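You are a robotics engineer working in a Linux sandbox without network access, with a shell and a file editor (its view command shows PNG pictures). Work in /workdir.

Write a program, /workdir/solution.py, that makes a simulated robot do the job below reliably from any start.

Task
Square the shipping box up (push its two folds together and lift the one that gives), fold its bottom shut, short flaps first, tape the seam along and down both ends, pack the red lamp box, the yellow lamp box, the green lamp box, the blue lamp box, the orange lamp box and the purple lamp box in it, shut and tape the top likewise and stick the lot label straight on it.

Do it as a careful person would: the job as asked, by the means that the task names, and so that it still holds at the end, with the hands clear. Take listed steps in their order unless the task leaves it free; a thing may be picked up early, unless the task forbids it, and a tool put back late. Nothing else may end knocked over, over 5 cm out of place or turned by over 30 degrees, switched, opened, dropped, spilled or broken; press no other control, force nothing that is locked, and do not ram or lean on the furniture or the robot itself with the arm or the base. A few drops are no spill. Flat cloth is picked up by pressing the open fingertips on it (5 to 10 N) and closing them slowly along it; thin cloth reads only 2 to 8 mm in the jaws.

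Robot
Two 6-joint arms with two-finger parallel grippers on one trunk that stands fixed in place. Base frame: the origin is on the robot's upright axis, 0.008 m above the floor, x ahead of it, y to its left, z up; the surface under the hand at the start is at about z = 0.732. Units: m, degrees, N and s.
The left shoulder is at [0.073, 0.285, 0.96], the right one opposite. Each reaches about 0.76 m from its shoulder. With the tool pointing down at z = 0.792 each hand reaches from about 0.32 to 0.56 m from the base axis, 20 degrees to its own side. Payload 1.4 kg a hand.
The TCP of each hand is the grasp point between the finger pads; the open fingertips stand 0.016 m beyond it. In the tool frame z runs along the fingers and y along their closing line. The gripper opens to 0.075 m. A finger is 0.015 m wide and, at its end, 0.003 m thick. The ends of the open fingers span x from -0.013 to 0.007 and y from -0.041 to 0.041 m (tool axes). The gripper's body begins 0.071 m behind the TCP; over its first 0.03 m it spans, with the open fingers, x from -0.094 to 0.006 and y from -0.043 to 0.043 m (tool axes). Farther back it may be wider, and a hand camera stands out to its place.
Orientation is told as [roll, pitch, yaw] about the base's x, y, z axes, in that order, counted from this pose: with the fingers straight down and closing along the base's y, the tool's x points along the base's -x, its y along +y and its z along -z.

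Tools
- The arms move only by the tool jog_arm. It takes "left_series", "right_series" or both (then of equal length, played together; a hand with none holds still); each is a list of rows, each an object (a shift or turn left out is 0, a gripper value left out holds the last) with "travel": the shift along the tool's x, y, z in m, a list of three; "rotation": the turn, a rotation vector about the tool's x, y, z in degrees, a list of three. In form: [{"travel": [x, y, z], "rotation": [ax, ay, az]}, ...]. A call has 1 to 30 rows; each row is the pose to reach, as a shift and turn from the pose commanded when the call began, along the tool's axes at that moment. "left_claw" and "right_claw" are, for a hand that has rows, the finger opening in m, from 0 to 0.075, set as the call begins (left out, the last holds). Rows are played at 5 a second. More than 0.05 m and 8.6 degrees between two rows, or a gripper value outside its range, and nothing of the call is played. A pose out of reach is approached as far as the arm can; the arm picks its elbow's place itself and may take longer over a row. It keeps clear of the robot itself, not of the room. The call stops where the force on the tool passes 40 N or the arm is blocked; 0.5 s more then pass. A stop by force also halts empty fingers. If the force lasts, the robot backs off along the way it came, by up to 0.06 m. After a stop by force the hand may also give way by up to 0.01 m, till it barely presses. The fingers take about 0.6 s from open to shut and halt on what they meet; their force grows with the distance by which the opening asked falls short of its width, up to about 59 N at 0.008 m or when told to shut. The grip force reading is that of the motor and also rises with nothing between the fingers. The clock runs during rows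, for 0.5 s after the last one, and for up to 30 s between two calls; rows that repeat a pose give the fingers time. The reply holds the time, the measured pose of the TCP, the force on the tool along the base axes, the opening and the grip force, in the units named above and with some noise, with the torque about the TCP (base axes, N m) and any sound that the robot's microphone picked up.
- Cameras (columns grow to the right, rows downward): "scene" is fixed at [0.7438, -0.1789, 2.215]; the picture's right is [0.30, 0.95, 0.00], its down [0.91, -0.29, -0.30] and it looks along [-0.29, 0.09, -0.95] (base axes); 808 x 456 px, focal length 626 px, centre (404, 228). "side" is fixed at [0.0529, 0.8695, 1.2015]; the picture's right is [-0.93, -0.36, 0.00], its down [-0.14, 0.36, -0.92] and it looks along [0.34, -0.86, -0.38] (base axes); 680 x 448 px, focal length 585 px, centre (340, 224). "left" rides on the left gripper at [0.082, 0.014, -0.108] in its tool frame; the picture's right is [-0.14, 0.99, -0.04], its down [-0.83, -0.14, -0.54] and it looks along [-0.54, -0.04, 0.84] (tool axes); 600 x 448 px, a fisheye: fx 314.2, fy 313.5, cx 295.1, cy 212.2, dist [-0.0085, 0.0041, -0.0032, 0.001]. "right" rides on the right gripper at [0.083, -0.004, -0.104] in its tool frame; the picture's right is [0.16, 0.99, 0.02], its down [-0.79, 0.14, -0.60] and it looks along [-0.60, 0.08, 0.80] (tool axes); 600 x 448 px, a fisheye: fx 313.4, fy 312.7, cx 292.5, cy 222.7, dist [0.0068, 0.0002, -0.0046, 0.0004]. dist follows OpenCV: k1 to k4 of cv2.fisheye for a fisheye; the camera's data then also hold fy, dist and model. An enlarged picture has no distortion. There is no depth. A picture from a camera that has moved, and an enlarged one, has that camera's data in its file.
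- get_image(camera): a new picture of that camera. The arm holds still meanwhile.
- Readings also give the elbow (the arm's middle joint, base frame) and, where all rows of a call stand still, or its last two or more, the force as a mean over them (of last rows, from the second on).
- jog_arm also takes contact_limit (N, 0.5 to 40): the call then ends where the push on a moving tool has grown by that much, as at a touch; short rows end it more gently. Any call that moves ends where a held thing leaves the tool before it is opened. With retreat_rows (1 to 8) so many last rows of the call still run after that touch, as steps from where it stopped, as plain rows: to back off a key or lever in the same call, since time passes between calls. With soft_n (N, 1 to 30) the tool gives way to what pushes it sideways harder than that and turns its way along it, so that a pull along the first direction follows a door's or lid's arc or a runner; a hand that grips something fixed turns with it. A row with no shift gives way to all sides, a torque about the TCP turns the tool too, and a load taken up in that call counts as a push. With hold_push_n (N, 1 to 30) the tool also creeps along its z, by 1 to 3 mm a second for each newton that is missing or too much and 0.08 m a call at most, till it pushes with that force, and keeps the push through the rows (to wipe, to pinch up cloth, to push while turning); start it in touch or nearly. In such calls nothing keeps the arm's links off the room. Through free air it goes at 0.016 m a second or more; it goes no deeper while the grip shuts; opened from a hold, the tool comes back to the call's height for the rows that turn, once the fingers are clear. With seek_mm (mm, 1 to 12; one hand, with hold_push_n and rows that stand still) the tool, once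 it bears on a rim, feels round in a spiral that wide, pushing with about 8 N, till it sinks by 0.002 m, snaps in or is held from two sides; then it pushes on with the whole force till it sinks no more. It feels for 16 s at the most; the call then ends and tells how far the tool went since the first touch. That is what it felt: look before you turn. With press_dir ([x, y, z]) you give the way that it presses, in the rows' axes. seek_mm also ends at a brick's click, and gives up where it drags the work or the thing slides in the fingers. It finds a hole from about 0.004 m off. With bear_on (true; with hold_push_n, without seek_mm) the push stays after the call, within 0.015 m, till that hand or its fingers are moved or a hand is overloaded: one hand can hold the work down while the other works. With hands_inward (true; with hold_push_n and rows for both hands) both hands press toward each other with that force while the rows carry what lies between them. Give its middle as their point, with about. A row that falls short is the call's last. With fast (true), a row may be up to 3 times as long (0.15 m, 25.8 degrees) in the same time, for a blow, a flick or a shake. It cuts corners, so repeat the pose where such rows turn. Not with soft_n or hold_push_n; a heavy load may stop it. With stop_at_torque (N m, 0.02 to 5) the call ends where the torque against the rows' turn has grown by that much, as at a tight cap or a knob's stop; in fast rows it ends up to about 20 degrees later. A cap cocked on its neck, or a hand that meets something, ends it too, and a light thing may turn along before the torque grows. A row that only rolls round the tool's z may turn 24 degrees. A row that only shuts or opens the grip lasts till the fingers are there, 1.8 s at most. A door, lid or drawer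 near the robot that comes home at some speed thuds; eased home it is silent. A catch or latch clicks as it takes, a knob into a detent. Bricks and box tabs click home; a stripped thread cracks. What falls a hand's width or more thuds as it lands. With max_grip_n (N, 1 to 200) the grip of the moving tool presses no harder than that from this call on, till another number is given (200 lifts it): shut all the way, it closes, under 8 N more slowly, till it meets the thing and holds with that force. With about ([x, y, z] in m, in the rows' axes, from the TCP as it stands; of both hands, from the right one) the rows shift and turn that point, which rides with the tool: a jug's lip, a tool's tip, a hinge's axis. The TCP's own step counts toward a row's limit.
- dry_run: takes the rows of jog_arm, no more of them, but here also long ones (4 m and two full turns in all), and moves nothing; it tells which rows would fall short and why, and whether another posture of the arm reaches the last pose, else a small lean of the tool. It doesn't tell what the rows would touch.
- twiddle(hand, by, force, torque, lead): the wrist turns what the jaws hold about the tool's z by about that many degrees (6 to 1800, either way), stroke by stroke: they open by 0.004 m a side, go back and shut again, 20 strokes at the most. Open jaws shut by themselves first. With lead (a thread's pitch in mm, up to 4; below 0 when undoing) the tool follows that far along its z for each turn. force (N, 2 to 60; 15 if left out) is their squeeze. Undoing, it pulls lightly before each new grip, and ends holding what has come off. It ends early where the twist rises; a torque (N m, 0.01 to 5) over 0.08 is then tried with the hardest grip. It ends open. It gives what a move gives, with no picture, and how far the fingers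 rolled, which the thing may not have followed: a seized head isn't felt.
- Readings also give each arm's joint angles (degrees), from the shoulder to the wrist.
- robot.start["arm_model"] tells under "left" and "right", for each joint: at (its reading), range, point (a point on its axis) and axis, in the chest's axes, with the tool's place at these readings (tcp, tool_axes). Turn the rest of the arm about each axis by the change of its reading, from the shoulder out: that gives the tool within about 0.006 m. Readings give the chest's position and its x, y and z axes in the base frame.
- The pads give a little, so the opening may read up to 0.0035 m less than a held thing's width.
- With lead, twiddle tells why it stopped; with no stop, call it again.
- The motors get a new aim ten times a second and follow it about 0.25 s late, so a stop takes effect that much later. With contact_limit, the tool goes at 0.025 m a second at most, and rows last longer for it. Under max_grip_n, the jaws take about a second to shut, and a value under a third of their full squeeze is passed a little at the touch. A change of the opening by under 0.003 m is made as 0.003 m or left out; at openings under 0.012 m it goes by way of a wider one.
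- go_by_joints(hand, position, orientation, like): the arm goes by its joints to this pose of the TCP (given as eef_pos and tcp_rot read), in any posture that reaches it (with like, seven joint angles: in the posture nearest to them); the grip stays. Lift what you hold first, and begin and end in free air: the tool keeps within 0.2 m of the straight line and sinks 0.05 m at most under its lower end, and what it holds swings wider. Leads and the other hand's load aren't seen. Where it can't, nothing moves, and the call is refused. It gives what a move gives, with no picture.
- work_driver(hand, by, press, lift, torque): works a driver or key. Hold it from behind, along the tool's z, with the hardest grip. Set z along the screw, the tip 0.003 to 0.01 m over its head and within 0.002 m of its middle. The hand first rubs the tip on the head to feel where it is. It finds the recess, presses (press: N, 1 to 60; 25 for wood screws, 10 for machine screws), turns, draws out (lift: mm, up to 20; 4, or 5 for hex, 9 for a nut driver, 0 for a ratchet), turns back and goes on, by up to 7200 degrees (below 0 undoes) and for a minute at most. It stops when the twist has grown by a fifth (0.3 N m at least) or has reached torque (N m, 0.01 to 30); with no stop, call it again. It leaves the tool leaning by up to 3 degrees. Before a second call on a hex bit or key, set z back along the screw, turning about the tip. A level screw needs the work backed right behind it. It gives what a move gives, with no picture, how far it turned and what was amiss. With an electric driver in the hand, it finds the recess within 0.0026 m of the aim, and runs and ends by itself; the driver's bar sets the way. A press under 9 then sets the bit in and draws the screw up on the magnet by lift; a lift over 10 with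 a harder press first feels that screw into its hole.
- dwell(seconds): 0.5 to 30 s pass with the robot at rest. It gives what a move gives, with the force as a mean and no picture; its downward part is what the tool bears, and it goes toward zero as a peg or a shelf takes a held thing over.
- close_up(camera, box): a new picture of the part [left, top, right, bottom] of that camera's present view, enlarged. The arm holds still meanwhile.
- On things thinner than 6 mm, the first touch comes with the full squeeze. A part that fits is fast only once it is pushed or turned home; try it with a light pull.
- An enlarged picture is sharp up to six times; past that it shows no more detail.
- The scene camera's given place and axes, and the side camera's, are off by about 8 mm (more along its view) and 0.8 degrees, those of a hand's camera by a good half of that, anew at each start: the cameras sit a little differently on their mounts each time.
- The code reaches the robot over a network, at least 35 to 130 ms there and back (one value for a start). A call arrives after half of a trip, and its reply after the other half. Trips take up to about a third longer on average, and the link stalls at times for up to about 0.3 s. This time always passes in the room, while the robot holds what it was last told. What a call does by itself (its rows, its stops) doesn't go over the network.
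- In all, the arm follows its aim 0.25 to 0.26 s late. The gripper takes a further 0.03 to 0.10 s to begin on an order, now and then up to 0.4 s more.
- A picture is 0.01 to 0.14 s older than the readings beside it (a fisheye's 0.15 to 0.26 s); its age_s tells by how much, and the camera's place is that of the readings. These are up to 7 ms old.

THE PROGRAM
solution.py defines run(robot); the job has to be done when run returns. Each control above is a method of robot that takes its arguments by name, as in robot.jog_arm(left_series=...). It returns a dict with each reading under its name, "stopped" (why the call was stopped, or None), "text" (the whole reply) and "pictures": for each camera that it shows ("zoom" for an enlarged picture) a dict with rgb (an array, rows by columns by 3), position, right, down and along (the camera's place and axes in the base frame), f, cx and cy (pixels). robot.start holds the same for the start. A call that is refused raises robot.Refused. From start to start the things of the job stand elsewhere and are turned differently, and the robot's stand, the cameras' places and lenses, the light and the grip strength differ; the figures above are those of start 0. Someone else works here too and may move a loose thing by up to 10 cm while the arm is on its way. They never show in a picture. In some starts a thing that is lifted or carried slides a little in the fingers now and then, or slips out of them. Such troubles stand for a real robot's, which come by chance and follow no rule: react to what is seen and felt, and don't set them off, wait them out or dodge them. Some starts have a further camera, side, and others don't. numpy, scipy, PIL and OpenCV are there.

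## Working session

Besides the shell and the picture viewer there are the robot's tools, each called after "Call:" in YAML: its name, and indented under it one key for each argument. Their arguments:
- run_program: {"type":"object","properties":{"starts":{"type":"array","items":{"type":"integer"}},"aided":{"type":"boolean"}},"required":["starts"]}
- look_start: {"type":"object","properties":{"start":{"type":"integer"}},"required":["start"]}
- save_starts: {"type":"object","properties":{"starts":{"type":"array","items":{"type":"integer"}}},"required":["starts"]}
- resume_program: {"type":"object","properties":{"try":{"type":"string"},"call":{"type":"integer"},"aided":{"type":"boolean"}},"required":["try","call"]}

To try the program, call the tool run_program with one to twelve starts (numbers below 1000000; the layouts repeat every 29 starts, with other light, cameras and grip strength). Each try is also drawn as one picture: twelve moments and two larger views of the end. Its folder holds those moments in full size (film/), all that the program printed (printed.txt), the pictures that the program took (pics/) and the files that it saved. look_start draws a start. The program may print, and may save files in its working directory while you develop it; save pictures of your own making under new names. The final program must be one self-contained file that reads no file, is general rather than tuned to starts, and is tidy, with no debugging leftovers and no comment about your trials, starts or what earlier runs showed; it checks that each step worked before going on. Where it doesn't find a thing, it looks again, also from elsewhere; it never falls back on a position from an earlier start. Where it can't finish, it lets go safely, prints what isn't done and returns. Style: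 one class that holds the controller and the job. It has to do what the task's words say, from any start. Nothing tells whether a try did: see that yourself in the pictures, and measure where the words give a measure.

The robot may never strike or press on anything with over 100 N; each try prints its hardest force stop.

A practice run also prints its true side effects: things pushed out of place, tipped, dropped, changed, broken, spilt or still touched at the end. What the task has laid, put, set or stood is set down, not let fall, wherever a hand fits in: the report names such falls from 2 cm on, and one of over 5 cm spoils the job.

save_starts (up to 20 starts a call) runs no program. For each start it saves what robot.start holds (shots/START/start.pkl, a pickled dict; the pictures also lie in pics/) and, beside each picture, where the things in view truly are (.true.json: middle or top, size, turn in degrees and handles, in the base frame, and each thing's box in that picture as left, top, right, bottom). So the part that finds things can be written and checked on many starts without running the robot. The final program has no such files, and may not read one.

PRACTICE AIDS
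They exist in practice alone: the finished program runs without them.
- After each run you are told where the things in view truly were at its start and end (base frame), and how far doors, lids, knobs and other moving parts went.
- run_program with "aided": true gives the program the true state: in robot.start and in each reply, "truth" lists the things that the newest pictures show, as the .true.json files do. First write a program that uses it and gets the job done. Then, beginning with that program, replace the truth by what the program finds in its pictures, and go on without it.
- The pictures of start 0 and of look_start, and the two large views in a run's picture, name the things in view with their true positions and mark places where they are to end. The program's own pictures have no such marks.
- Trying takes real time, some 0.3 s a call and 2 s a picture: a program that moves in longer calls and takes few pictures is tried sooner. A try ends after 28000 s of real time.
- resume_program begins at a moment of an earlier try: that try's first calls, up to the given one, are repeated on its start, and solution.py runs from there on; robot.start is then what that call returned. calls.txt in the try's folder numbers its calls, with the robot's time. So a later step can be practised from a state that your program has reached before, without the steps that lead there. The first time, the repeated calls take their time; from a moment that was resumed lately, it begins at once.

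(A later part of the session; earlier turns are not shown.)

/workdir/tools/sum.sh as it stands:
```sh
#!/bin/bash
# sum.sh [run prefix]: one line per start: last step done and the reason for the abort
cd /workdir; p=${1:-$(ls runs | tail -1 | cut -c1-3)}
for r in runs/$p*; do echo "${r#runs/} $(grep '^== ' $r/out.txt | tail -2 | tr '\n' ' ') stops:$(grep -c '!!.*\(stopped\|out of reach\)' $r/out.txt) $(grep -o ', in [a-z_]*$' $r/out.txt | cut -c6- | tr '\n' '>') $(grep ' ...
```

Call:
run_program:
  starts: [197,213,217,177,223,224,225,226,227,228,229,230]
  aided: true

```text
start 197: the program ran to its end; ended at 1421 s after 625 calls; force stops 0; side effects: none; picture: runs/143_start197/film.png
truly, at the start (base frame, m): shipping box middle [0.568, 0.148, 0.751], turned -121.0 degrees; red lamp box middle [0.73, -0.129, 0.792], turned -106.0 degrees; shipping box inside top [0.525, 0.174, 0.828], turned -121.0 degrees; yellow lamp box middle [0.415, -0.121, 0.792], turned -74.0 degrees; green lamp box middle [0.561, -0.339, 0.792], turned -98.0 degrees; blue lamp box middle [0.601, -0.173, 0.792], turned 29.0 degrees; orange lamp box middle [0.47, -0.193, 0.792], turned -64.0 degrees; purple lamp box middle [0.419, -0.292, 0.792], turned 19.0 degrees; lot label middle [0.531, 0.581, 0.824], turned -98.0 degrees; shipping box back bottom flap middle [0.41, 0.069, 0.76], turned to 0.0 degrees (shut 90.0, open 0.0); shipping box right bottom flap middle [0.395, 0.037, 0.754], turned to -0.0 degrees (shut 90.0, open 0.0); shipping box front bottom flap middle [0.487, 0.197, 0.751], turned to 0.0 degrees (shut 90.0, open 0.0); shipping box left bottom flap middle [0.509, 0.225, 0.758], turned to 0.0 degrees (shut 90.0, open 0.0); shipping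 box back wall middle [0.49, 0.02, 0.76], turned to 178.0 degrees (shut 90.0, open 0.0); shipping box right wall middle [0.471, -0.01, 0.754], turned to 2.0 degrees (shut 90.0, open 0.0); shipping box left wall middle [0.586, 0.178, 0.758], turned to 2.0 degrees (shut 90.0, open 0.0)
truly, at the end (base frame, m): shipping box middle [0.515, 0.092, 0.807], turned -65.0 degrees; red lamp box middle [0.458, 0.135, 0.799], turned -158.0 degrees; shipping box inside top [0.445, 0.059, 0.757], turned -65.0 degrees; yellow lamp box middle [0.516, 0.015, 0.799], turned 114.0 degrees; green lamp box middle [0.484, 0.079, 0.795], turned -154.0 degrees; blue lamp box middle [0.398, 0.115, 0.799], turned 23.0 degrees; orange lamp box middle [0.462, -0.015, 0.799], turned 22.0 degrees; purple lamp box middle [0.425, 0.054, 0.795], turned 115.0 degrees; lot label middle [0.478, 0.073, 0.864], turned -154.0 degrees; shipping box left top flap middle [0.415, 0.125, 0.859], turned to 89.8 degrees (shut 90.0, open 0.0); shipping box left wall middle [0.398, 0.159, 0.807], turned to 89.0 degrees (shut 90.0, open 0.0)
truly, parts that move: shipping box back bottom flap turns from 90 (shut) to 0 (open) degrees: 0 at the start, -5.4 to 90.3 on the way, 90 at the end; shipping box right bottom flap turns from 90 (shut) to 0 (open) degrees: -0 at the start, -0 to 111 on the way, 89.7 at the end; shipping box front bottom flap turns from 90 (shut) to 0 (open) degrees: 0 at the start, -6.6 to 90.3 on the way, 90 at the end; shipping box left bottom flap turns from 90 (shut) to 0 (open) degrees: 0 at the start, 0 to 111.3 on the way, 89.7 at the end; shipping box back wall turns from 90 (shut) to 0 (open) degrees: 178 at the start, 45 to 178 on the way, 91 at the end; shipping box right wall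 turns from 90 (shut) to 0 (open) degrees: 2 at the start, 2 to 91.7 on the way, 89 at the end; shipping box left wall turns from 90 (shut) to 0 (open) degrees: 2 at the start, 2 to 135 on the way, 89 at the end; shipping box back top flap turns from 90 (shut) to 0 (open) degrees: 0 at the start, -6.3 to 90.3 on the way, 90.1 at the end

start 213: the program ran to its end; ended at 1198 s after 545 calls; force stops 0; side effects: none; picture: runs/143_start213/film.png
truly, at the start (base frame, m): red lamp box middle [0.346, -0.217, 0.775], turned 84.0 degrees; shipping box inside top [0.373, 0.165, 0.811], turned -112.0 degrees; yellow lamp box middle [0.43, -0.211, 0.775], turned -143.0 degrees; green lamp box middle [0.424, -0.406, 0.775], turned -8.0 degrees; blue lamp box middle [0.454, -0.281, 0.775], turned -24.0 degrees; orange lamp box middle [0.378, -0.344, 0.775], turned 153.0 degrees; purple lamp box middle [0.572, -0.337, 0.775], turned 121.0 degrees; lot label middle [0.335, 0.534, 0.808], turned -76.0 degrees; shipping box back bottom flap middle [0.275, 0.043, 0.743], turned to 0.0 degrees (shut 90.0, open 0.0); shipping box right bottom flap middle [0.265, 0.009, 0.737], turned to -0.0 degrees (shut 90.0, open 0.0); shipping box back wall middle [0.362, 0.008, 0.743], turned to 178.0 degrees (shut 90.0, open 0.0); shipping box right wall middle [0.348, -0.025, 0.737], turned to 2.0 degrees (shut 90.0, open 0.0); shipping box front bottom flap middle [0.332, 0.182, 0.734], turned to 0.0 degrees (shut 90.0, open 0.0); shipping box left bottom flap middle [0.349, 0.213, 0.741], turned to 0.0 degrees (shut 90.0, open 0.0); shipping box back top flap middle [0.449, -0.028, 0.743], turned to 0.0 degrees (shut 90.0, open 0.0); shipping box right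 top flap middle [0.432, -0.059, 0.737], turned to -0.0 degrees (shut 90.0, open 0.0)
truly, at the end (base frame, m): shipping box middle [0.515, 0.086, 0.79], turned -73.0 degrees; red lamp box middle [0.472, 0.14, 0.782], turned 16.0 degrees; shipping box inside top [0.442, 0.064, 0.74], turned -73.0 degrees; yellow lamp box middle [0.511, 0.011, 0.782], turned 105.0 degrees; green lamp box middle [0.492, 0.075, 0.778], turned 107.0 degrees; blue lamp box middle [0.412, 0.123, 0.782], turned -165.0 degrees; orange lamp box middle [0.449, -0.007, 0.782], turned -76.0 degrees; purple lamp box middle [0.427, 0.062, 0.778], turned 15.0 degrees; lot label middle [0.479, 0.079, 0.848], turned -163.0 degrees; blue tape gun middle [0.384, 0.365, 0.762], turned 11.0 degrees; label feeder middle [0.372, 0.544, 0.77], turned -76.0 degrees; shipping box right top flap middle [0.463, -0.009, 0.842], turned to 89.9 degrees (shut 90.0, open 0.0); shipping box left top flap middle [0.422, 0.133, 0.842], turned to 89.9 degrees (shut 90.0, open 0.0); shipping box left wall middle [0.41, 0.169, 0.79], turned to 88.5 degrees (shut 90.0, open 0.0); shipping box back top flap middle [0.406, 0.049, 0.846], turned to 90.2 degrees (shut 90.0, open 0.0); shipping box right wall middle [0.475, -0.045, 0.79], turned to 88.5 degrees (shut 90.0, open 0.0)
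truly, parts that move: shipping box back bottom flap turns from 90 (shut) to 0 (open) degrees: 0 at the start, -10.5 to 90.3 on the way, 90 at the end; shipping box right bottom flap turns from 90 (shut) to 0 (open) degrees: -0 at the start, -0 to 108.1 on the way, 89.7 at the end; shipping box back wall turns from 90 (shut) to 0 (open) degrees: 178 at the start, 45 to 178 on the way, 91.5 at the end; shipping box right wall turns from 90 (shut) to 0 (open) degrees: 2 at the start, 2 to 135 on the way, 88.5 at the end; shipping box front bottom flap turns from 90 (shut) to 0 (open) degrees: 0 at the start, -14.2 to 90.3 on the way, 90 at the end; shipping box left bottom flap turns from 90 (shut) to 0 (open) degrees: 0 at the start, 0 to 111.3 on the way, 89.7 at the end; shipping box back top flap turns from 90 (shut) to 0 (open) degrees: 0 at the start, -9 to 90.3 on the way, 90.2 at the end; shipping box right top flap turns from 90 (shut) to 0 (open) degrees: -0 at the start, -0 to 95.6 on the way, 89.9 at the end

start 217: the program ran to its end; ended at 406 s after 179 calls; force stops 1, the hardest at 40 N; side effects: small carton back bottom is still touched; sc gun is still touched; small carton front bottom is still touched; picture: runs/143_start217/film.png
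truly, at the start (base frame, m): red lamp box middle [0.452, -0.467, 0.78], turned 172.0 degrees; shipping box inside top [0.472, -0.066, 0.816], turned -90.0 degrees; yellow lamp box middle [0.341, -0.311, 0.78], turned 48.0 degrees; green lamp box middle [0.332, -0.506, 0.78], turned -105.0 degrees; blue lamp box middle [0.542, -0.489, 0.78], turned 118.0 degrees; orange lamp box middle [0.336, -0.582, 0.78], turned 62.0 degrees; purple lamp box middle [0.587, -0.393, 0.78], turned 124.0 degrees; lot label middle [0.502, 0.366, 0.812], turned -84.0 degrees; shipping box left bottom flap middle [0.431, -0.031, 0.745], turned to 0.0 degrees (shut 90.0, open 0.0); shipping box front bottom flap middle [0.427, -0.066, 0.739], turned to 0.0 degrees (shut 90.0, open 0.0); shipping box back bottom flap middle [0.427, -0.216, 0.748], turned to 0.0 degrees (shut 90.0, open 0.0); shipping box left wall middle [0.521, -0.031, 0.745], turned to 2.0 degrees (shut 90.0, open 0.0); shipping box right bottom flap middle [0.431, -0.251, 0.742], turned to -0.0 degrees (shut 90.0, open 0.0); blue tape gun middle [0.497, 0.184, 0.766], turned -6.0 degrees; shipping box back wall middle [0.521, -0.216, 0.748], turned to 178.0 degrees (shut 90.0, open 0.0); shipping box right wall middle [0.521, -0.252, 0.742], turned to 2.0 degrees (shut 90.0, open 0.0)
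truly, at the end (base frame, m): shipping box middle [0.367, 0.03, 0.869], turned -69.0 degrees; red lamp box middle [0.452, -0.467, 0.78], turned 172.0 degrees; shipping box inside top [0.439, 0.058, 0.918], turned -69.0 degrees; yellow lamp box middle [0.341, -0.311, 0.78], turned 48.0 degrees; green lamp box middle [0.332, -0.506, 0.78], turned -105.0 degrees; blue lamp box middle [0.542, -0.489, 0.78], turned 118.0 degrees; orange lamp box middle [0.336, -0.582, 0.78], turned 62.0 degrees; purple lamp box middle [0.587, -0.393, 0.78], turned 124.0 degrees; lot label middle [0.502, 0.366, 0.812], turned -84.0 degrees; shipping box back bottom flap middle [0.477, 0.066, 0.924], turned to 90.3 degrees (shut 90.0, open 0.0); shipping box front bottom flap middle [0.403, 0.044, 0.925], turned to 88.3 degrees (shut 90.0, open 0.0); shipping box right bottom flap middle [0.467, -0.014, 0.92], turned to 90.0 degrees (shut 90.0, open 0.0); blue tape gun middle [0.44, 0.484, 0.766], turned 25.0 degrees; shipping box left bottom flap middle [0.412, 0.123, 0.92], turned to 90.0 degrees (shut 90.0, open 0.0); shipping box back wall middle [0.513, 0.079, 0.869], turned to 92.3 degrees (shut 90.0, open 0.0); shipping box right wall middle [0.48, -0.05, 0.869], turned to 87.7 degrees (shut 90.0, open 0.0)
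truly, parts that move: shipping box left bottom flap turns from 90 (shut) to 0 (open) degrees: 0 at the start, 0 to 110.7 on the way, 90 at the end; shipping box front bottom flap turns from 90 (shut) to 0 (open) degrees: 0 at the start, -4 to 90.3 on the way, 88.3 at the end; shipping box back bottom flap turns from 90 (shut) to 0 (open) degrees: 0 at the start, -6.2 to 90.3 on the way, 90.3 at the end; shipping box left wall turns from 90 (shut) to 0 (open) degrees: 2 at the start, 2 to 135 on the way, 87.4 at the end; shipping box right bottom flap turns from 90 (shut) to 0 (open) degrees: -0 at the start, -0 to 110.6 on the way, 90 at the end; shipping box back wall turns from 90 (shut) to 0 (open) degrees: 178 at the start, 45 to 178 on the way, 92.3 at the end; shipping box right wall turns from 90 (shut) to 0 (open) degrees: 2 at the start, 2 to 135 on the way, 87.7 at the end; shipping box left top flap turns from 90 (shut) to 0 (open) degrees: 0 at the start, 0 to 0.6 on the way, 0.5 at the end

start 177: the program ran to its end; ended at 1103 s after 505 calls; force stops 0; side effects: none; picture: runs/143_start177/film.png
truly, at the start (base frame, m): shipping box middle [0.472, 0.069, 0.735], turned -88.0 degrees; red lamp box middle [0.316, -0.224, 0.777], turned 42.0 degrees; shipping box inside top [0.423, 0.068, 0.811], turned -88.0 degrees; yellow lamp box middle [0.383, -0.257, 0.777], turned -160.0 degrees; green lamp box middle [0.384, -0.418, 0.777], turned -133.0 degrees; blue lamp box middle [0.371, -0.509, 0.777], turned 38.0 degrees; orange lamp box middle [0.493, -0.281, 0.777], turned 177.0 degrees; purple lamp box middle [0.378, -0.332, 0.777], turned -2.0 degrees; lot label middle [0.499, 0.501, 0.808], turned -67.0 degrees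; shipping box back bottom flap middle [0.383, -0.083, 0.744], turned to 0.0 degrees (shut 90.0, open 0.0); shipping box front bottom flap middle [0.379, 0.066, 0.735], turned to 0.0 degrees (shut 90.0, open 0.0); shipping box left bottom flap middle [0.382, 0.102, 0.741], turned to 0.0 degrees (shut 90.0, open 0.0); shipping box back wall middle [0.477, -0.081, 0.744], turned to 178.0 degrees (shut 90.0, open 0.0); shipping box left wall middle [0.471, 0.104, 0.741], turned to 2.0 degrees (shut 90.0, open 0.0); shipping box back top flap middle [0.57, -0.078, 0.744], turned to 0.0 degrees (shut 90.0, open 0.0); shipping box front top flap middle [0.566, 0.072, 0.735], turned to 0.0 degrees (shut 90.0, open 0.0)
truly, at the end (base frame, m): shipping box middle [0.515, 0.101, 0.79], turned -65.0 degrees; red lamp box middle [0.46, 0.147, 0.784], turned 21.0 degrees; shipping box inside top [0.445, 0.068, 0.741], turned -65.0 degrees; yellow lamp box middle [0.515, 0.027, 0.784], turned -159.0 degrees; green lamp box middle [0.489, 0.087, 0.78], turned -67.0 degrees; blue lamp box middle [0.399, 0.126, 0.784], turned -68.0 degrees; orange lamp box middle [0.455, 0.0, 0.784], turned 23.0 degrees; purple lamp box middle [0.424, 0.061, 0.78], turned 23.0 degrees; lot label middle [0.479, 0.083, 0.848], turned -155.0 degrees; shipping box back top flap middle [0.411, 0.05, 0.846], turned to 90.1 degrees (shut 90.0, open 0.0); shipping box right top flap middle [0.476, 0.0, 0.842], turned to 89.8 degrees (shut 90.0, open 0.0); shipping box back wall middle [0.377, 0.034, 0.79], turned to 91.0 degrees (shut 90.0, open 0.0); shipping box left top flap middle [0.415, 0.134, 0.842], turned to 89.8 degrees (shut 90.0, open 0.0); shipping box right wall middle [0.493, -0.034, 0.79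], turned to 89.0 degrees (shut 90.0, open 0.0); shipping box left wall middle [0.398, 0.169, 0.79], turned to 89.0 degrees (shut 90.0, open 0.0); blue tape gun middle [0.45, 0.338, 0.762], turned 4.0 degrees
truly, parts that move: shipping box back bottom flap turns from 90 (shut) to 0 (open) degrees: 0 at the start, -3.7 to 90.3 on the way, 90 at the end; shipping box front bottom flap turns from 90 (shut) to 0 (open) degrees: 0 at the start, -4.4 to 90.3 on the way, 90 at the end; shipping box left bottom flap turns from 90 (shut) to 0 (open) degrees: 0 at the start, 0 to 111 on the way, 89.7 at the end; shipping box back wall turns from 90 (shut) to 0 (open) degrees: 178 at the start, 45 to 178 on the way, 91 at the end; shipping box left wall turns from 90 (shut) to 0 (open) degrees: 2 at the start, 2 to 135 on the way, 89 at the end; shipping box back top flap turns from 90 (shut) to 0 (open) degrees: 0 at the start, -5.5 to 90.3 on the way, 90.1 at the end; shipping box front top flap turns from 90 (shut) to 0 (open) degrees: 0 at the start, -2 to 90.3 on the way, 90.1 at the end; shipping box left top flap turns from 90 (shut) to 0 (open) degrees: 0 at the start, 0 to 99.7 on the way, 89.8 at the end

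start 223: the program ran to its end; ended at 1333 s after 583 calls; force stops 0; side effects: none; picture: runs/143_start223/film.png
truly, at the start (base frame, m): shipping box middle [0.417, 0.18, 0.747], turned -86.0 degrees; red lamp box middle [0.336, -0.121, 0.786], turned -69.0 degrees; shipping box inside top [0.367, 0.177, 0.824], turned -86.0 degrees; yellow lamp box middle [0.578, -0.147, 0.786], turned -163.0 degrees; green lamp box middle [0.417, -0.139, 0.786], turned 76.0 degrees; blue lamp box middle [0.346, -0.195, 0.786], turned -71.0 degrees; orange lamp box middle [0.363, -0.388, 0.786], turned 24.0 degrees; purple lamp box middle [0.529, -0.235, 0.786], turned 114.0 degrees; lot label middle [0.336, 0.556, 0.82], turned -88.0 degrees; shipping box back bottom flap middle [0.333, 0.025, 0.756], turned to 0.0 degrees (shut 90.0, open 0.0); shipping box front bottom flap middle [0.323, 0.174, 0.747], turned to 0.0 degrees (shut 90.0, open 0.0); shipping box left bottom flap middle [0.325, 0.21, 0.753], turned to 0.0 degrees (shut 90.0, open 0.0); shipping box back wall middle [0.426, 0.031, 0.756], turned to 178.0 degrees (shut 90.0, open 0.0); shipping box left wall middle [0.415, 0.215, 0.753], turned to 2.0 degrees (shut 90.0, open 0.0); shipping box back top flap middle [0.52, 0.037, 0.756], turned to 0.0 degrees (shut 90.0, open 0.0); shipping box front top flap middle [0.51, 0.186, 0.747], turned to 0.0 degrees (shut 90.0, open 0.0)
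truly, at the end (base frame, m): shipping box middle [0.518, 0.092, 0.803], turned -69.0 degrees; red lamp box middle [0.468, 0.136, 0.794], turned 17.0 degrees; shipping box inside top [0.446, 0.065, 0.753], turned -69.0 degrees; yellow lamp box middle [0.513, 0.02, 0.794], turned 17.0 degrees; green lamp box middle [0.492, 0.082, 0.79], turned -162.0 degrees; blue lamp box middle [0.403, 0.119, 0.794], turned -162.0 degrees; orange lamp box middle [0.454, -0.006, 0.794], turned -162.0 degrees; purple lamp box middle [0.423, 0.058, 0.79], turned 111.0 degrees; lot label middle [0.479, 0.079, 0.86], turned -159.0 degrees; packing tape roll middle [0.514, -0.441, 0.768], turned 18.0 degrees; shipping box left top flap middle [0.421, 0.132, 0.854], turned to 89.8 degrees (shut 90.0, open 0.0)
truly, parts that move: shipping box back bottom flap turns from 90 (shut) to 0 (open) degrees: 0 at the start, -8.2 to 90.3 on the way, 90 at the end; shipping box front bottom flap turns from 90 (shut) to 0 (open) degrees: 0 at the start, -4 to 90.3 on the way, 90 at the end; shipping box left bottom flap turns from 90 (shut) to 0 (open) degrees: 0 at the start, 0 to 110.5 on the way, 89.7 at the end; shipping box back wall turns from 90 (shut) to 0 (open) degrees: 178 at the start, 45 to 178 on the way, 91.1 at the end; shipping box left wall turns from 90 (shut) to 0 (open) degrees: 2 at the start, 2 to 135 on the way, 88.9 at the end; shipping box back top flap turns from 90 (shut) to 0 (open) degrees: 0 at the start, -6.1 to 90.3 on the way, 90.1 at the end; shipping box front top flap turns from 90 (shut) to 0 (open) degrees: 0 at the start, 0 to 90.3 on the way, 90.1 at the end; shipping box left top flap turns from 90 (shut) to 0 (open) degrees: 0 at the start, 0 to 100.3 on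 the way, 89.8 at the end

start 224: the program ran to its end; ended at 1280 s after 556 calls; force stops 0; side effects: none; picture: runs/143_start224/film.png
truly, at the start (base frame, m): shipping box middle [0.452, 0.175, 0.739], turned -85.0 degrees; red lamp box middle [0.458, -0.165, 0.78], turned 148.0 degrees; shipping box inside top [0.402, 0.17, 0.815], turned -85.0 degrees; yellow lamp box middle [0.374, -0.138, 0.78], turned 112.0 degrees; green lamp box middle [0.309, -0.271, 0.78], turned 2.0 degrees; blue lamp box middle [0.422, -0.228, 0.78], turned -78.0 degrees; orange lamp box middle [0.316, -0.38, 0.78], turned -110.0 degrees; purple lamp box middle [0.551, -0.207, 0.78], turned 60.0 degrees; lot label middle [0.471, 0.555, 0.812], turned -73.0 degrees; shipping box back bottom flap middle [0.372, 0.017, 0.748], turned to 0.0 degrees (shut 90.0, open 0.0); shipping box front bottom flap middle [0.358, 0.166, 0.739], turned to 0.0 degrees (shut 90.0, open 0.0); shipping box left bottom flap middle [0.359, 0.201, 0.745], turned to 0.0 degrees (shut 90.0, open 0.0); shipping box back wall middle [0.465, 0.025, 0.748], turned to 178.0 degrees (shut 90.0, open 0.0); packing tape roll middle [0.488, -0.475, 0.761], turned 21.0 degrees; shipping box left wall middle [0.449, 0.209, 0.745], turned to 2.0 degrees (shut 90.0, open 0.0); shipping box back top flap middle [0.559, 0.034, 0.748], turned to 0.0 degrees (shut 90.0, open 0.0)
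truly, at the end (base frame, m): shipping box middle [0.519, 0.109, 0.794], turned -67.0 degrees; red lamp box middle [0.467, 0.156, 0.787], turned -67.0 degrees; shipping box inside top [0.448, 0.078, 0.745], turned -67.0 degrees; yellow lamp box middle [0.518, 0.035, 0.787], turned -158.0 degrees; green lamp box middle [0.488, 0.095, 0.784], turned 113.0 degrees; blue lamp box middle [0.405, 0.133, 0.787], turned 112.0 degrees; orange lamp box middle [0.459, 0.008, 0.787], turned 23.0 degrees; purple lamp box middle [0.433, 0.07, 0.784], turned -157.0 degrees; lot label middle [0.483, 0.089, 0.852], turned -157.0 degrees; packing tape roll middle [0.488, -0.475, 0.761], turned 21.0 degrees; shipping box left top flap middle [0.422, 0.144, 0.846], turned to 89.9 degrees (shut 90.0, open 0.0)
truly, parts that move: shipping box back bottom flap turns from 90 (shut) to 0 (open) degrees: 0 at the start, -5.9 to 90.3 on the way, 90 at the end; shipping box front bottom flap turns from 90 (shut) to 0 (open) degrees: 0 at the start, -5.4 to 90.3 on the way, 90 at the end; shipping box left bottom flap turns from 90 (shut) to 0 (open) degrees: 0 at the start, 0 to 110.2 on the way, 89.7 at the end; shipping box back wall turns from 90 (shut) to 0 (open) degrees: 178 at the start, 45 to 178 on the way, 92.6 at the end; shipping box left wall turns from 90 (shut) to 0 (open) degrees: 2 at the start, 2 to 135 on the way, 87.4 at the end; shipping box back top flap turns from 90 (shut) to 0 (open) degrees: 0 at the start, -4.4 to 90.4 on the way, 90.2 at the end; shipping box left top flap turns from 90 (shut) to 0 (open) degrees: 0 at the start, 0 to 99.3 on the way, 89.9 at the end; shipping box front top flap turns from 90 (shut) to 0 (open) degrees: 0 at the start, -0.5 to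 90.3 on the way, 90.2 at the end

start 225: the program ran to its end; ended at 1261 s after 559 calls; force stops 0; side effects: none; picture: runs/143_start225/film.png
truly, at the start (base frame, m): red lamp box middle [0.641, -0.19, 0.778], turned 123.0 degrees; shipping box inside top [0.467, 0.16, 0.813], turned -70.0 degrees; yellow lamp box middle [0.604, -0.34, 0.778], turned -70.0 degrees; green lamp box middle [0.609, -0.123, 0.778], turned 75.0 degrees; blue lamp box middle [0.534, -0.281, 0.778], turned 120.0 degrees; orange lamp box middle [0.437, -0.16, 0.778], turned 161.0 degrees; purple lamp box middle [0.429, -0.283, 0.778], turned 83.0 degrees; lot label middle [0.41, 0.549, 0.809], turned -83.0 degrees; shipping box front bottom flap middle [0.426, 0.145, 0.736], turned to 0.0 degrees (shut 90.0, open 0.0); shipping box left bottom flap middle [0.417, 0.18, 0.742], turned to 0.0 degrees (shut 90.0, open 0.0); shipping box back bottom flap middle [0.476, 0.004, 0.745], turned to 0.0 degrees (shut 90.0, open 0.0); shipping box right bottom flap middle [0.492, -0.027, 0.739], turned to -0.0 degrees (shut 90.0, open 0.0); shipping box left wall middle [0.502, 0.21, 0.742], turned to 2.0 degrees (shut 90.0, open 0.0); shipping box back wall middle [0.565, 0.036, 0.745], turned to 178.0 degrees (shut 90.0, open 0.0)
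truly, at the end (base frame, m): shipping box middle [0.537, 0.086, 0.792], turned -67.0 degrees; shipping box inside top [0.466, 0.057, 0.742], turned -67.0 degrees; yellow lamp box middle [0.535, 0.011, 0.785], turned 21.0 degrees; green lamp box middle [0.511, 0.075, 0.781], turned 113.0 degrees; blue lamp box middle [0.421, 0.116, 0.785], turned 110.0 degrees; orange lamp box middle [0.479, -0.009, 0.785], turned 21.0 degrees; purple lamp box middle [0.451, 0.05, 0.781], turned -158.0 degrees; lot label middle [0.505, 0.074, 0.849], turned -157.0 degrees; shipping box left top flap middle [0.439, 0.124, 0.843], turned to 89.9 degrees (shut 90.0, open 0.0)
truly, parts that move: shipping box front bottom flap turns from 90 (shut) to 0 (open) degrees: 0 at the start, -6 to 90.3 on the way, 90 at the end; shipping box left bottom flap turns from 90 (shut) to 0 (open) degrees: 0 at the start, 0 to 109.7 on the way, 89.7 at the end; shipping box back bottom flap turns from 90 (shut) to 0 (open) degrees: 0 at the start, -5.7 to 90.3 on the way, 90 at the end; shipping box right bottom flap turns from 90 (shut) to 0 (open) degrees: -0 at the start, -0 to 110.7 on the way, 89.8 at the end; shipping box left wall turns from 90 (shut) to 0 (open) degrees: 2 at the start, 2 to 135 on the way, 89 at the end; shipping box back wall turns from 90 (shut) to 0 (open) degrees: 178 at the start, 45 to 178 on the way, 91 at the end; shipping box left top flap turns from 90 (shut) to 0 (open) degrees: 0 at the start, 0 to 100 on the way, 89.9 at the end; shipping box front top flap turns from 90 (shut) to 0 (open) degrees: 0 at the start, -1.7 to 90.3 on the way, 90.2 at the end

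start 226: the program ran to its end; ended at 1308 s after 575 calls; force stops 0; side effects: none; picture: runs/143_start226/film.png
truly, at the start (base frame, m): shipping box middle [0.568, 0.148, 0.751], turned -121.0 degrees; red lamp box middle [0.73, -0.129, 0.792], turned -106.0 degrees; shipping box inside top [0.525, 0.174, 0.828], turned -121.0 degrees; yellow lamp box middle [0.415, -0.121, 0.792], turned -74.0 degrees; green lamp box middle [0.561, -0.339, 0.792], turned -98.0 degrees; blue lamp box middle [0.601, -0.173, 0.792], turned 29.0 degrees; orange lamp box middle [0.47, -0.193, 0.792], turned -64.0 degrees; purple lamp box middle [0.419, -0.292, 0.792], turned 19.0 degrees; lot label middle [0.531, 0.581, 0.824], turned -98.0 degrees; shipping box back bottom flap middle [0.41, 0.069, 0.76], turned to 0.0 degrees (shut 90.0, open 0.0); shipping box right bottom flap middle [0.395, 0.037, 0.754], turned to -0.0 degrees (shut 90.0, open 0.0); shipping box right wall middle [0.471, -0.01, 0.754], turned to 2.0 degrees (shut 90.0, open 0.0); shipping box back wall middle [0.49, 0.02, 0.76], turned to 178.0 degrees (shut 90.0, open 0.0); shipping box front bottom flap middle [0.487, 0.197, 0.751], turned to 0.0 degrees (shut 90.0, open 0.0); shipping box back top flap middle [0.57, -0.029, 0.76], turned to 0.0 degrees (shut 90.0, open 0.0); shipping box left bottom flap middle [0.509, 0.225, 0.758], turned to 0.0 degrees (shut 90.0, open 0.0)
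truly, at the end (base frame, m): shipping box middle [0.514, 0.093, 0.807], turned -65.0 degrees; red lamp box middle [0.459, 0.136, 0.799], turned 114.0 degrees; shipping box inside top [0.444, 0.06, 0.757], turned -65.0 degrees; yellow lamp box middle [0.515, 0.019, 0.799], turned 114.0 degrees; green lamp box middle [0.487, 0.08, 0.795], turned 115.0 degrees; blue lamp box middle [0.398, 0.115, 0.799], turned 23.0 degrees; orange lamp box middle [0.459, -0.009, 0.799], turned 24.0 degrees; purple lamp box middle [0.429, 0.055, 0.795], turned -155.0 degrees; lot label middle [0.48, 0.074, 0.864], turned -155.0 degrees; shipping box left top flap middle [0.414, 0.126, 0.859], turned to 89.8 degrees (shut 90.0, open 0.0); shipping box left wall middle [0.397, 0.16, 0.807], turned to 88.8 degrees (shut 90.0, open 0.0)
truly, parts that move: shipping box back bottom flap turns from 90 (shut) to 0 (open) degrees: 0 at the start, -4.6 to 90.3 on the way, 90 at the end; shipping box right bottom flap turns from 90 (shut) to 0 (open) degrees: -0 at the start, -0 to 110 on the way, 89.7 at the end; shipping box right wall turns from 90 (shut) to 0 (open) degrees: 2 at the start, 2 to 91.7 on the way, 88.8 at the end; shipping box back wall turns from 90 (shut) to 0 (open) degrees: 178 at the start, 45 to 178 on the way, 91.2 at the end; shipping box front bottom flap turns from 90 (shut) to 0 (open) degrees: 0 at the start, -4.8 to 90.3 on the way, 90 at the end; shipping box back top flap turns from 90 (shut) to 0 (open) degrees: 0 at the start, -4.3 to 90.3 on the way, 90.1 at the end; shipping box left bottom flap turns from 90 (shut) to 0 (open) degrees: 0 at the start, 0 to 110.9 on the way, 89.7 at the end; shipping box left wall turns from 90 (shut) to 0 (open) degrees: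 2 at the start, 2 to 135 on the way, 88.8 at the end

start 227: the program ran to its end; ended at 1133 s after 505 calls; force stops 0; side effects: none; picture: runs/143_start227/film.png
truly, at the start (base frame, m): red lamp box middle [0.529, -0.314, 0.791], turned 161.0 degrees; shipping box inside top [0.366, 0.076, 0.826], turned -56.0 degrees; yellow lamp box middle [0.328, -0.181, 0.791], turned -52.0 degrees; green lamp box middle [0.443, -0.212, 0.791], turned -85.0 degrees; blue lamp box middle [0.44, -0.333, 0.791], turned -79.0 degrees; orange lamp box middle [0.356, -0.468, 0.791], turned 104.0 degrees; purple lamp box middle [0.333, -0.292, 0.791], turned -156.0 degrees; lot label middle [0.44, 0.53, 0.822], turned -79.0 degrees; shipping box left bottom flap middle [0.313, 0.083, 0.756], turned to 0.0 degrees (shut 90.0, open 0.0); shipping box front bottom flap middle [0.329, 0.051, 0.749], turned to 0.0 degrees (shut 90.0, open 0.0); shipping box left wall middle [0.388, 0.133, 0.756], turned to 2.0 degrees (shut 90.0, open 0.0); shipping box back bottom flap middle [0.413, -0.073, 0.758], turned to 0.0 degrees (shut 90.0, open 0.0); shipping box right bottom flap middle [0.436, -0.1, 0.752], turned to -0.0 degrees (shut 90.0, open 0.0); shipping box back wall middle [0.491, -0.021, 0.758], turned to 178.0 degrees (shut 90.0, open 0.0); shipping box left top flap middle [0.462, 0.183, 0.756], turned to 0.0 degrees (shut 90.0, open 0.0); shipping box front top flap middle [0.485, 0.156, 0.749], turned to 0.0 degrees (shut 90.0, open 0.0)
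truly, at the end (base frame, m): shipping box middle [0.493, 0.138, 0.805], turned -56.0 degrees; red lamp box middle [0.43, 0.171, 0.798], turned -148.0 degrees; shipping box inside top [0.429, 0.095, 0.755], turned -56.0 degrees; yellow lamp box middle [0.504, 0.061, 0.798], turned 125.0 degrees; green lamp box middle [0.466, 0.118, 0.794], turned -57.0 degrees; blue lamp box middle [0.376, 0.14, 0.798], turned 122.0 degrees; orange lamp box middle [0.451, 0.026, 0.798], turned -56.0 degrees; purple lamp box middle [0.412, 0.085, 0.794], turned -147.0 degrees; lot label middle [0.463, 0.114, 0.862], turned -146.0 degrees; shipping box left top flap middle [0.389, 0.155, 0.857], turned to 89.8 degrees (shut 90.0, open 0.0); shipping box left wall middle [0.367, 0.186, 0.805], turned to 88.7 degrees (shut 90.0, open 0.0); blue tape gun middle [0.426, 0.375, 0.776], turned 1.0 degrees; shipping box back top flap middle [0.398, 0.071, 0.86], turned to 90.0 degrees (shut 90.0, open 0.0); shipping box back wall middle [0.367, 0.049, 0.805], turned to 91.3 degrees (shut 90.0, open 0.0); shipping box right top flap middle [0.47, 0.032, 0.857], turned to 89.8 degrees (shut 90.0, open 0.0); shipping box right wall middle [0.492, 0.001, 0.805], turned to 88.7 degrees (shut 90.0, open 0.0)
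truly, parts that move: shipping box left bottom flap turns from 90 (shut) to 0 (open) degrees: 0 at the start, 0 to 110.4 on the way, 89.7 at the end; shipping box front bottom flap turns from 90 (shut) to 0 (open) degrees: 0 at the start, -5.8 to 90.3 on the way, 90 at the end; shipping box left wall turns from 90 (shut) to 0 (open) degrees: 2 at the start, 2 to 135 on the way, 88.7 at the end; shipping box back bottom flap turns from 90 (shut) to 0 (open) degrees: 0 at the start, -6.6 to 90.3 on the way, 90 at the end; shipping box right bottom flap turns from 90 (shut) to 0 (open) degrees: -0 at the start, -0 to 109.4 on the way, 89.7 at the end; shipping box back wall turns from 90 (shut) to 0 (open) degrees: 178 at the start, 45 to 178 on the way, 91.3 at the end; shipping box left top flap turns from 90 (shut) to 0 (open) degrees: 0 at the start, 0 to 100 on the way, 89.8 at the end; shipping box front top flap turns from 90 (shut) to 0 (open) degrees: 0 at the start, -0.4 to 90.3 on the way, 90.1 at the end

start 228: the program ran to its end; ended at 1215 s after 563 calls; force stops 0; side effects: none; picture: runs/143_start228/film.png
truly, at the start (base frame, m): red lamp box middle [0.474, -0.3, 0.787], turned 140.0 degrees; shipping box inside top [0.365, 0.136, 0.822], turned -95.0 degrees; yellow lamp box middle [0.375, -0.303, 0.787], turned 31.0 degrees; green lamp box middle [0.611, -0.287, 0.787], turned 124.0 degrees; blue lamp box middle [0.523, -0.224, 0.787], turned 98.0 degrees; orange lamp box middle [0.46, -0.384, 0.787], turned 76.0 degrees; purple lamp box middle [0.351, -0.198, 0.787], turned 171.0 degrees; lot label middle [0.382, 0.511, 0.819], turned -81.0 degrees; shipping box back bottom flap middle [0.307, -0.009, 0.755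], turned to 0.0 degrees (shut 90.0, open 0.0); shipping box front bottom flap middle [0.321, 0.14, 0.746], turned to 0.0 degrees (shut 90.0, open 0.0); shipping box right bottom flap middle [0.307, -0.045, 0.748], turned to -0.0 degrees (shut 90.0, open 0.0); shipping box left bottom flap middle [0.328, 0.174, 0.752], turned to 0.0 degrees (shut 90.0, open 0.0); shipping box back wall middle [0.4, -0.018, 0.755], turned to 178.0 degrees (shut 90.0, open 0.0); shipping box right wall middle [0.397, -0.054, 0.748], turned to 2.0 degrees (shut 90.0, open 0.0); shipping box left wall middle [0.418, 0.166, 0.752], turned to 2.0 degrees (shut 90.0, open 0.0); shipping box back top flap middle [0.493, -0.027, 0.755], turned to 0.0 degrees (shut 90.0, open 0.0)
truly, at the end (base frame, m): shipping box middle [0.535, 0.075, 0.801], turned -69.0 degrees; red lamp box middle [0.48, 0.124, 0.794], turned 20.0 degrees; shipping box inside top [0.463, 0.047, 0.752], turned -69.0 degrees; yellow lamp box middle [0.53, 0.0, 0.794], turned -159.0 degrees; green lamp box middle [0.505, 0.062, 0.79], turned 22.0 degrees; blue lamp box middle [0.421, 0.103, 0.794], turned -70.0 degrees; orange lamp box middle [0.471, -0.024, 0.794], turned -69.0 degrees; purple lamp box middle [0.443, 0.041, 0.791], turned -158.0 degrees; lot label middle [0.498, 0.059, 0.859], turned -159.0 degrees; label feeder middle [0.42, 0.517, 0.781], turned -82.0 degrees; blue tape gun middle [0.461, 0.329, 0.773], turned 33.0 degrees; shipping box back top flap middle [0.428, 0.031, 0.857], turned to 89.7 degrees (shut 90.0, open 0.0); shipping box right top flap middle [0.489, -0.023, 0.853], turned to 89.8 degrees (shut 90.0, open 0.0); shipping box back wall middle [0.392, 0.017, 0.801], turned to 91.3 degrees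 (shut 90.0, open 0.0); shipping box left wall middle [0.423, 0.15, 0.801], turned to 88.7 degrees (shut 90.0, open 0.0); shipping box left top flap middle [0.438, 0.115, 0.853], turned to 89.8 degrees (shut 90.0, open 0.0)
truly, parts that move: shipping box back bottom flap turns from 90 (shut) to 0 (open) degrees: 0 at the start, -12.3 to 90.3 on the way, 90 at the end; shipping box front bottom flap turns from 90 (shut) to 0 (open) degrees: 0 at the start, -6.8 to 90.3 on the way, 90 at the end; shipping box right bottom flap turns from 90 (shut) to 0 (open) degrees: -0 at the start, -0 to 112.2 on the way, 89.7 at the end; shipping box left bottom flap turns from 90 (shut) to 0 (open) degrees: 0 at the start, 0 to 111.1 on the way, 89.7 at the end; shipping box back wall turns from 90 (shut) to 0 (open) degrees: 178 at the start, 45 to 178 on the way, 91.3 at the end; shipping box right wall turns from 90 (shut) to 0 (open) degrees: 2 at the start, 2 to 135 on the way, 88.7 at the end; shipping box left wall turns from 90 (shut) to 0 (open) degrees: 2 at the start, 2 to 135 on the way, 88.7 at the end; shipping box back top flap turns from 90 (shut) to 0 (open) degrees: 0 at the start, -6.1 to 90.3 on the way, 89.7 at the end

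start 229: the program ran to its end; ended at 118 s after 79 calls; force stops 0; side effects: none; picture: runs/143_start229/film.png
truly, at the start (base frame, m): shipping box middle [0.467, 0.145, 0.738], turned -88.0 degrees; red lamp box middle [0.34, -0.25, 0.779], turned -153.0 degrees; shipping box inside top [0.418, 0.144, 0.815], turned -88.0 degrees; yellow lamp box middle [0.37, -0.418, 0.779], turned 113.0 degrees; green lamp box middle [0.334, -0.144, 0.779], turned 92.0 degrees; blue lamp box middle [0.535, -0.141, 0.779], turned -76.0 degrees; orange lamp box middle [0.356, -0.336, 0.779], turned 160.0 degrees; purple lamp box middle [0.495, -0.291, 0.779], turned -51.0 degrees; lot label middle [0.41, 0.568, 0.811], turned -86.0 degrees; shipping box front bottom flap middle [0.373, 0.142, 0.738], turned to 0.0 degrees (shut 90.0, open 0.0); shipping box back bottom flap middle [0.379, -0.008, 0.747], turned to 0.0 degrees (shut 90.0, open 0.0); shipping box left bottom flap middle [0.376, 0.177, 0.745], turned to 0.0 degrees (shut 90.0, open 0.0); shipping box right bottom flap middle [0.384, -0.043, 0.741], turned to -0.0 degrees (shut 90.0, open 0.0); shipping box back wall middle [0.473, -0.004, 0.747], turned to 178.0 degrees (shut 90.0, open 0.0); shipping box left wall middle [0.466, 0.181, 0.745], turned to 2.0 degrees (shut 90.0, open 0.0); shipping box left top flap middle [0.556, 0.184, 0.745], turned to 0.0 degrees (shut 90.0, open 0.0)
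truly, at the end (base frame, m): shipping box middle [0.467, 0.145, 0.738], turned -88.0 degrees; red lamp box middle [0.34, -0.25, 0.779], turned -153.0 degrees; shipping box inside top [0.418, 0.144, 0.815], turned -88.0 degrees; yellow lamp box middle [0.37, -0.418, 0.779], turned 113.0 degrees; green lamp box middle [0.334, -0.144, 0.779], turned 92.0 degrees; blue lamp box middle [0.535, -0.141, 0.779], turned -76.0 degrees; orange lamp box middle [0.356, -0.336, 0.779], turned 160.0 degrees; purple lamp box middle [0.495, -0.291, 0.779], turned -51.0 degrees; lot label middle [0.41, 0.568, 0.811], turned -86.0 degrees; shipping box back bottom flap middle [0.379, -0.008, 0.747], turned to 0.0 degrees (shut 90.0, open 0.0); shipping box right bottom flap middle [0.384, -0.043, 0.741], turned to -0.0 degrees (shut 90.0, open 0.0); shipping box front bottom flap middle [0.373, 0.142, 0.738], turned to 0.0 degrees (shut 90.0, open 0.0); shipping box back wall middle [0.473, -0.004, 0.747], turned to 178.0 degrees (shut 90.0, open 0.0); shipping box right wall middle [0.474, -0.04, 0.741], turned to 2.0 degrees (shut 90.0, open 0.0); shipping box left bottom flap middle [0.376, 0.177, 0.745], turned to 0.0 degrees (shut 90.0, open 0.0); shipping box left wall middle [0.466, 0.181, 0.745], turned to 2.0 degrees (shut 90.0, open 0.0)
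truly, parts that move: shipping box front bottom flap turns from 90 (shut) to 0 (open) degrees: 0 at the start, 0 to 0 on the way, 0 at the end; shipping box back bottom flap turns from 90 (shut) to 0 (open) degrees: 0 at the start, 0 to 0 on the way, 0 at the end; shipping box left bottom flap turns from 90 (shut) to 0 (open) degrees: 0 at the start, 0 to 0 on the way, 0 at the end; shipping box right bottom flap turns from 90 (shut) to 0 (open) degrees: -0 at the start, -0 to -0 on the way, -0 at the end; shipping box back wall turns from 90 (shut) to 0 (open) degrees: 178 at the start, 178 to 178 on the way, 178 at the end; shipping box left wall turns from 90 (shut) to 0 (open) degrees: 2 at the start, 2 to 2 on the way, 2 at the end; shipping box left top flap turns from 90 (shut) to 0 (open) degrees: 0 at the start, 0 to 0 on the way, 0 at the end; shipping box front top flap turns from 90 (shut) to 0 (open) degrees: 0 at the start, 0 to 0 on the way, 0 at the end

start 230: the program ran to its end; ended at 1169 s after 531 calls; force stops 0; side effects: none; picture: runs/143_start230/film.png
truly, at the start (base frame, m): red lamp box middle [0.367, -0.471, 0.774], turned 109.0 degrees; shipping box inside top [0.401, 0.137, 0.81], turned -85.0 degrees; yellow lamp box middle [0.318, -0.257, 0.774], turned -66.0 degrees; green lamp box middle [0.384, -0.158, 0.774], turned 149.0 degrees; blue lamp box middle [0.294, -0.392, 0.774], turned -113.0 degrees; orange lamp box middle [0.481, -0.243, 0.774], turned -67.0 degrees; purple lamp box middle [0.445, -0.394, 0.774], turned 94.0 degrees; lot label middle [0.357, 0.53, 0.806], turned -109.0 degrees; shipping box back bottom flap middle [0.369, -0.016, 0.742], turned to 0.0 degrees (shut 90.0, open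 0.0); shipping box right bottom flap middle [0.376, -0.051, 0.736], turned to -0.0 degrees (shut 90.0, open 0.0); shipping box front bottom flap middle [0.357, 0.133, 0.733], turned to 0.0 degrees (shut 90.0, open 0.0); shipping box left bottom flap middle [0.357, 0.169, 0.74], turned to 0.0 degrees (shut 90.0, open 0.0); shipping box back wall middle [0.463, -0.008, 0.742], turned to 178.0 degrees (shut 90.0, open 0.0); shipping box right wall middle [0.466, -0.043, 0.736], turned to 2.0 degrees (shut 90.0, open 0.0); shipping box left wall middle [0.447, 0.176, 0.74], turned to 2.0 degrees (shut 90.0, open 0.0); shipping box back top flap middle [0.556, 0.0, 0.742], turned to -0.0 degrees (shut 90.0, open 0.0)
truly, at the end (base frame, m): shipping box middle [0.539, 0.082, 0.789], turned -71.0 degrees; red lamp box middle [0.488, 0.131, 0.782], turned 18.0 degrees; shipping box inside top [0.466, 0.056, 0.739], turned -71.0 degrees; yellow lamp box middle [0.535, 0.004, 0.782], turned 107.0 degrees; green lamp box middle [0.509, 0.066, 0.778], turned 110.0 degrees; blue lamp box middle [0.429, 0.111, 0.782], turned 108.0 degrees; orange lamp box middle [0.474, -0.013, 0.782], turned -73.0 degrees; purple lamp box middle [0.45, 0.048, 0.778], turned -161.0 degrees; lot label middle [0.502, 0.072, 0.846], turned -161.0 degrees; label feeder middle [0.392, 0.517, 0.769], turned -109.0 degrees; blue tape gun middle [0.449, 0.34, 0.76], turned 7.0 degrees; shipping box right top flap middle [0.49, -0.015, 0.841], turned to 89.9 degrees (shut 90.0, open 0.0); shipping box back top flap middle [0.43, 0.041, 0.844], turned to 90.2 degrees (shut 90.0, open 0.0); shipping box left wall middle [0.43, 0.161, 0.789], turned to 88.9 degrees (shut 90.0, open 0.0); shipping box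 left top flap middle [0.443, 0.125, 0.841], turned to 89.9 degrees (shut 90.0, open 0.0); shipping box back wall middle [0.394, 0.029, 0.789], turned to 91.1 degrees (shut 90.0, open 0.0)
truly, parts that move: shipping box back bottom flap turns from 90 (shut) to 0 (open) degrees: 0 at the start, -8.3 to 90.3 on the way, 90 at the end; shipping box right bottom flap turns from 90 (shut) to 0 (open) degrees: -0 at the start, -0 to 109.8 on the way, 89.7 at the end; shipping box front bottom flap turns from 90 (shut) to 0 (open) degrees: 0 at the start, -4.8 to 90.3 on the way, 90 at the end; shipping box left bottom flap turns from 90 (shut) to 0 (open) degrees: 0 at the start, 0 to 109.6 on the way, 89.7 at the end; shipping box back wall turns from 90 (shut) to 0 (open) degrees: 178 at the start, 45 to 178 on the way, 91.1 at the end; shipping box right wall turns from 90 (shut) to 0 (open) degrees: 2 at the start, 2 to 135 on the way, 88.9 at the end; shipping box left wall turns from 90 (shut) to 0 (open) degrees: 2 at the start, 2 to 135 on the way, 88.9 at the end; shipping box back top flap turns from 90 (shut) to 0 (open) degrees: -0 at the start, -10.1 to 90.3 on the way, 90.2 at the end
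```

```bash
cd /workdir && bash tools/sum.sh 143; grep 'AGAIN\|nudge 0\.\|repark\|stopped\|tilt\|FALLEN' runs/143*/out.txt | cut -c1-200
```

```text
143_start177 == [505] t=1102.5 s19 == [505] t=1102.5 end  stops:0  
143_start197 == [625] t=1420.7 s19 == [625] t=1420.7 end  stops:0  
143_start213 == [545] t=1197.7 s19 == [545] t=1197.7 end  stops:0  
143_start217 == [168] t=382.4 s5 == [179] t=406.0 end  stops:1 take>grip>play>expect> RuntimeError: a move was cut short: stopped in row 1 (left hand): the force on the tool passed its limit at 40 N (the readings are from after the stop
143_start223 == [583] t=1332.3 s19 == [583] t=1332.3 end  stops:0  
143_start224 == [556] t=1279.9 s19 == [556] t=1279.9 end  stops:0  
143_start225 == [559] t=1260.7 s19 == [559] t=1260.7 end  stops:0  
143_start226 == [575] t=1308.0 s19 == [575] t=1308.0 end  stops:0  
143_start227 == [505] t=1132.1 s19 == [505] t=1132.1 end  stops:0  
143_start228 == [563] t=1215.0 s19 == [563] t=1215.0 end  stops:0  
143_start229 == [79] t=118.3 end  stops:1 see_through>survey>feel_table>move>move>play> RuntimeError: a pose was out of reach
143_start230 == [531] t=1168.6 s19 == [531] t=1168.6 end  stops:0  
runs/143_start197/out.txt:   AGAIN: the tape gun doesn't stay seated in the fingers
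runs/143_start197/out.txt:   AGAIN: the tape gun doesn't stay seated in the fingers
runs/143_start197/out.txt:   AGAIN: the tape gun doesn't stay seated in the fingers
runs/143_start213/out.txt:   repark 0.6272712574539003 1.0 0.8389077377529608
runs/143_start217/out.txt:   repark -12.242884539648383 1.0 1.0
runs/143_start217/out.txt:[177] !! stopped in row 1 (left hand): the force on the tool passed its limit at 40 N (the readings are from after the stop); the commanded pose is now the measured one
runs/143_start217/out.txt:    self.expect(jolts >= 0, "a move was cut short: " + stopped)
runs/143_start217/out.txt:RuntimeError: a move was cut short: stopped in row 1 (left hand): the force on the tool passed its limit at 40 N (the readings are from after the stop); the commanded pose is
runs/143_start223/out.txt:   AGAIN: the tape gun doesn't stay seated in the fingers
runs/143_start225/out.txt:   tilt -8 0.0055
runs/143_start226/out.txt:   AGAIN: the carton doesn't open
runs/143_start228/out.txt:   AGAIN: the short flaps don't stay down
runs/143_start228/out.txt:   AGAIN: the short flaps don't stay down
runs/143_start228/out.txt:   nudge 0.012 -0.14 0.3
runs/143_start228/out.txt:   repark -11.072831604860715 1.0 0.9999256215347956
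runs/143_start228/out.txt:   nudge 0.012 -0.0 0.3
runs/143_start228/out.txt:   tilt -8 0.0027
runs/143_start230/out.txt:   AGAIN: the hand gets no hold of the purple lamp box
```

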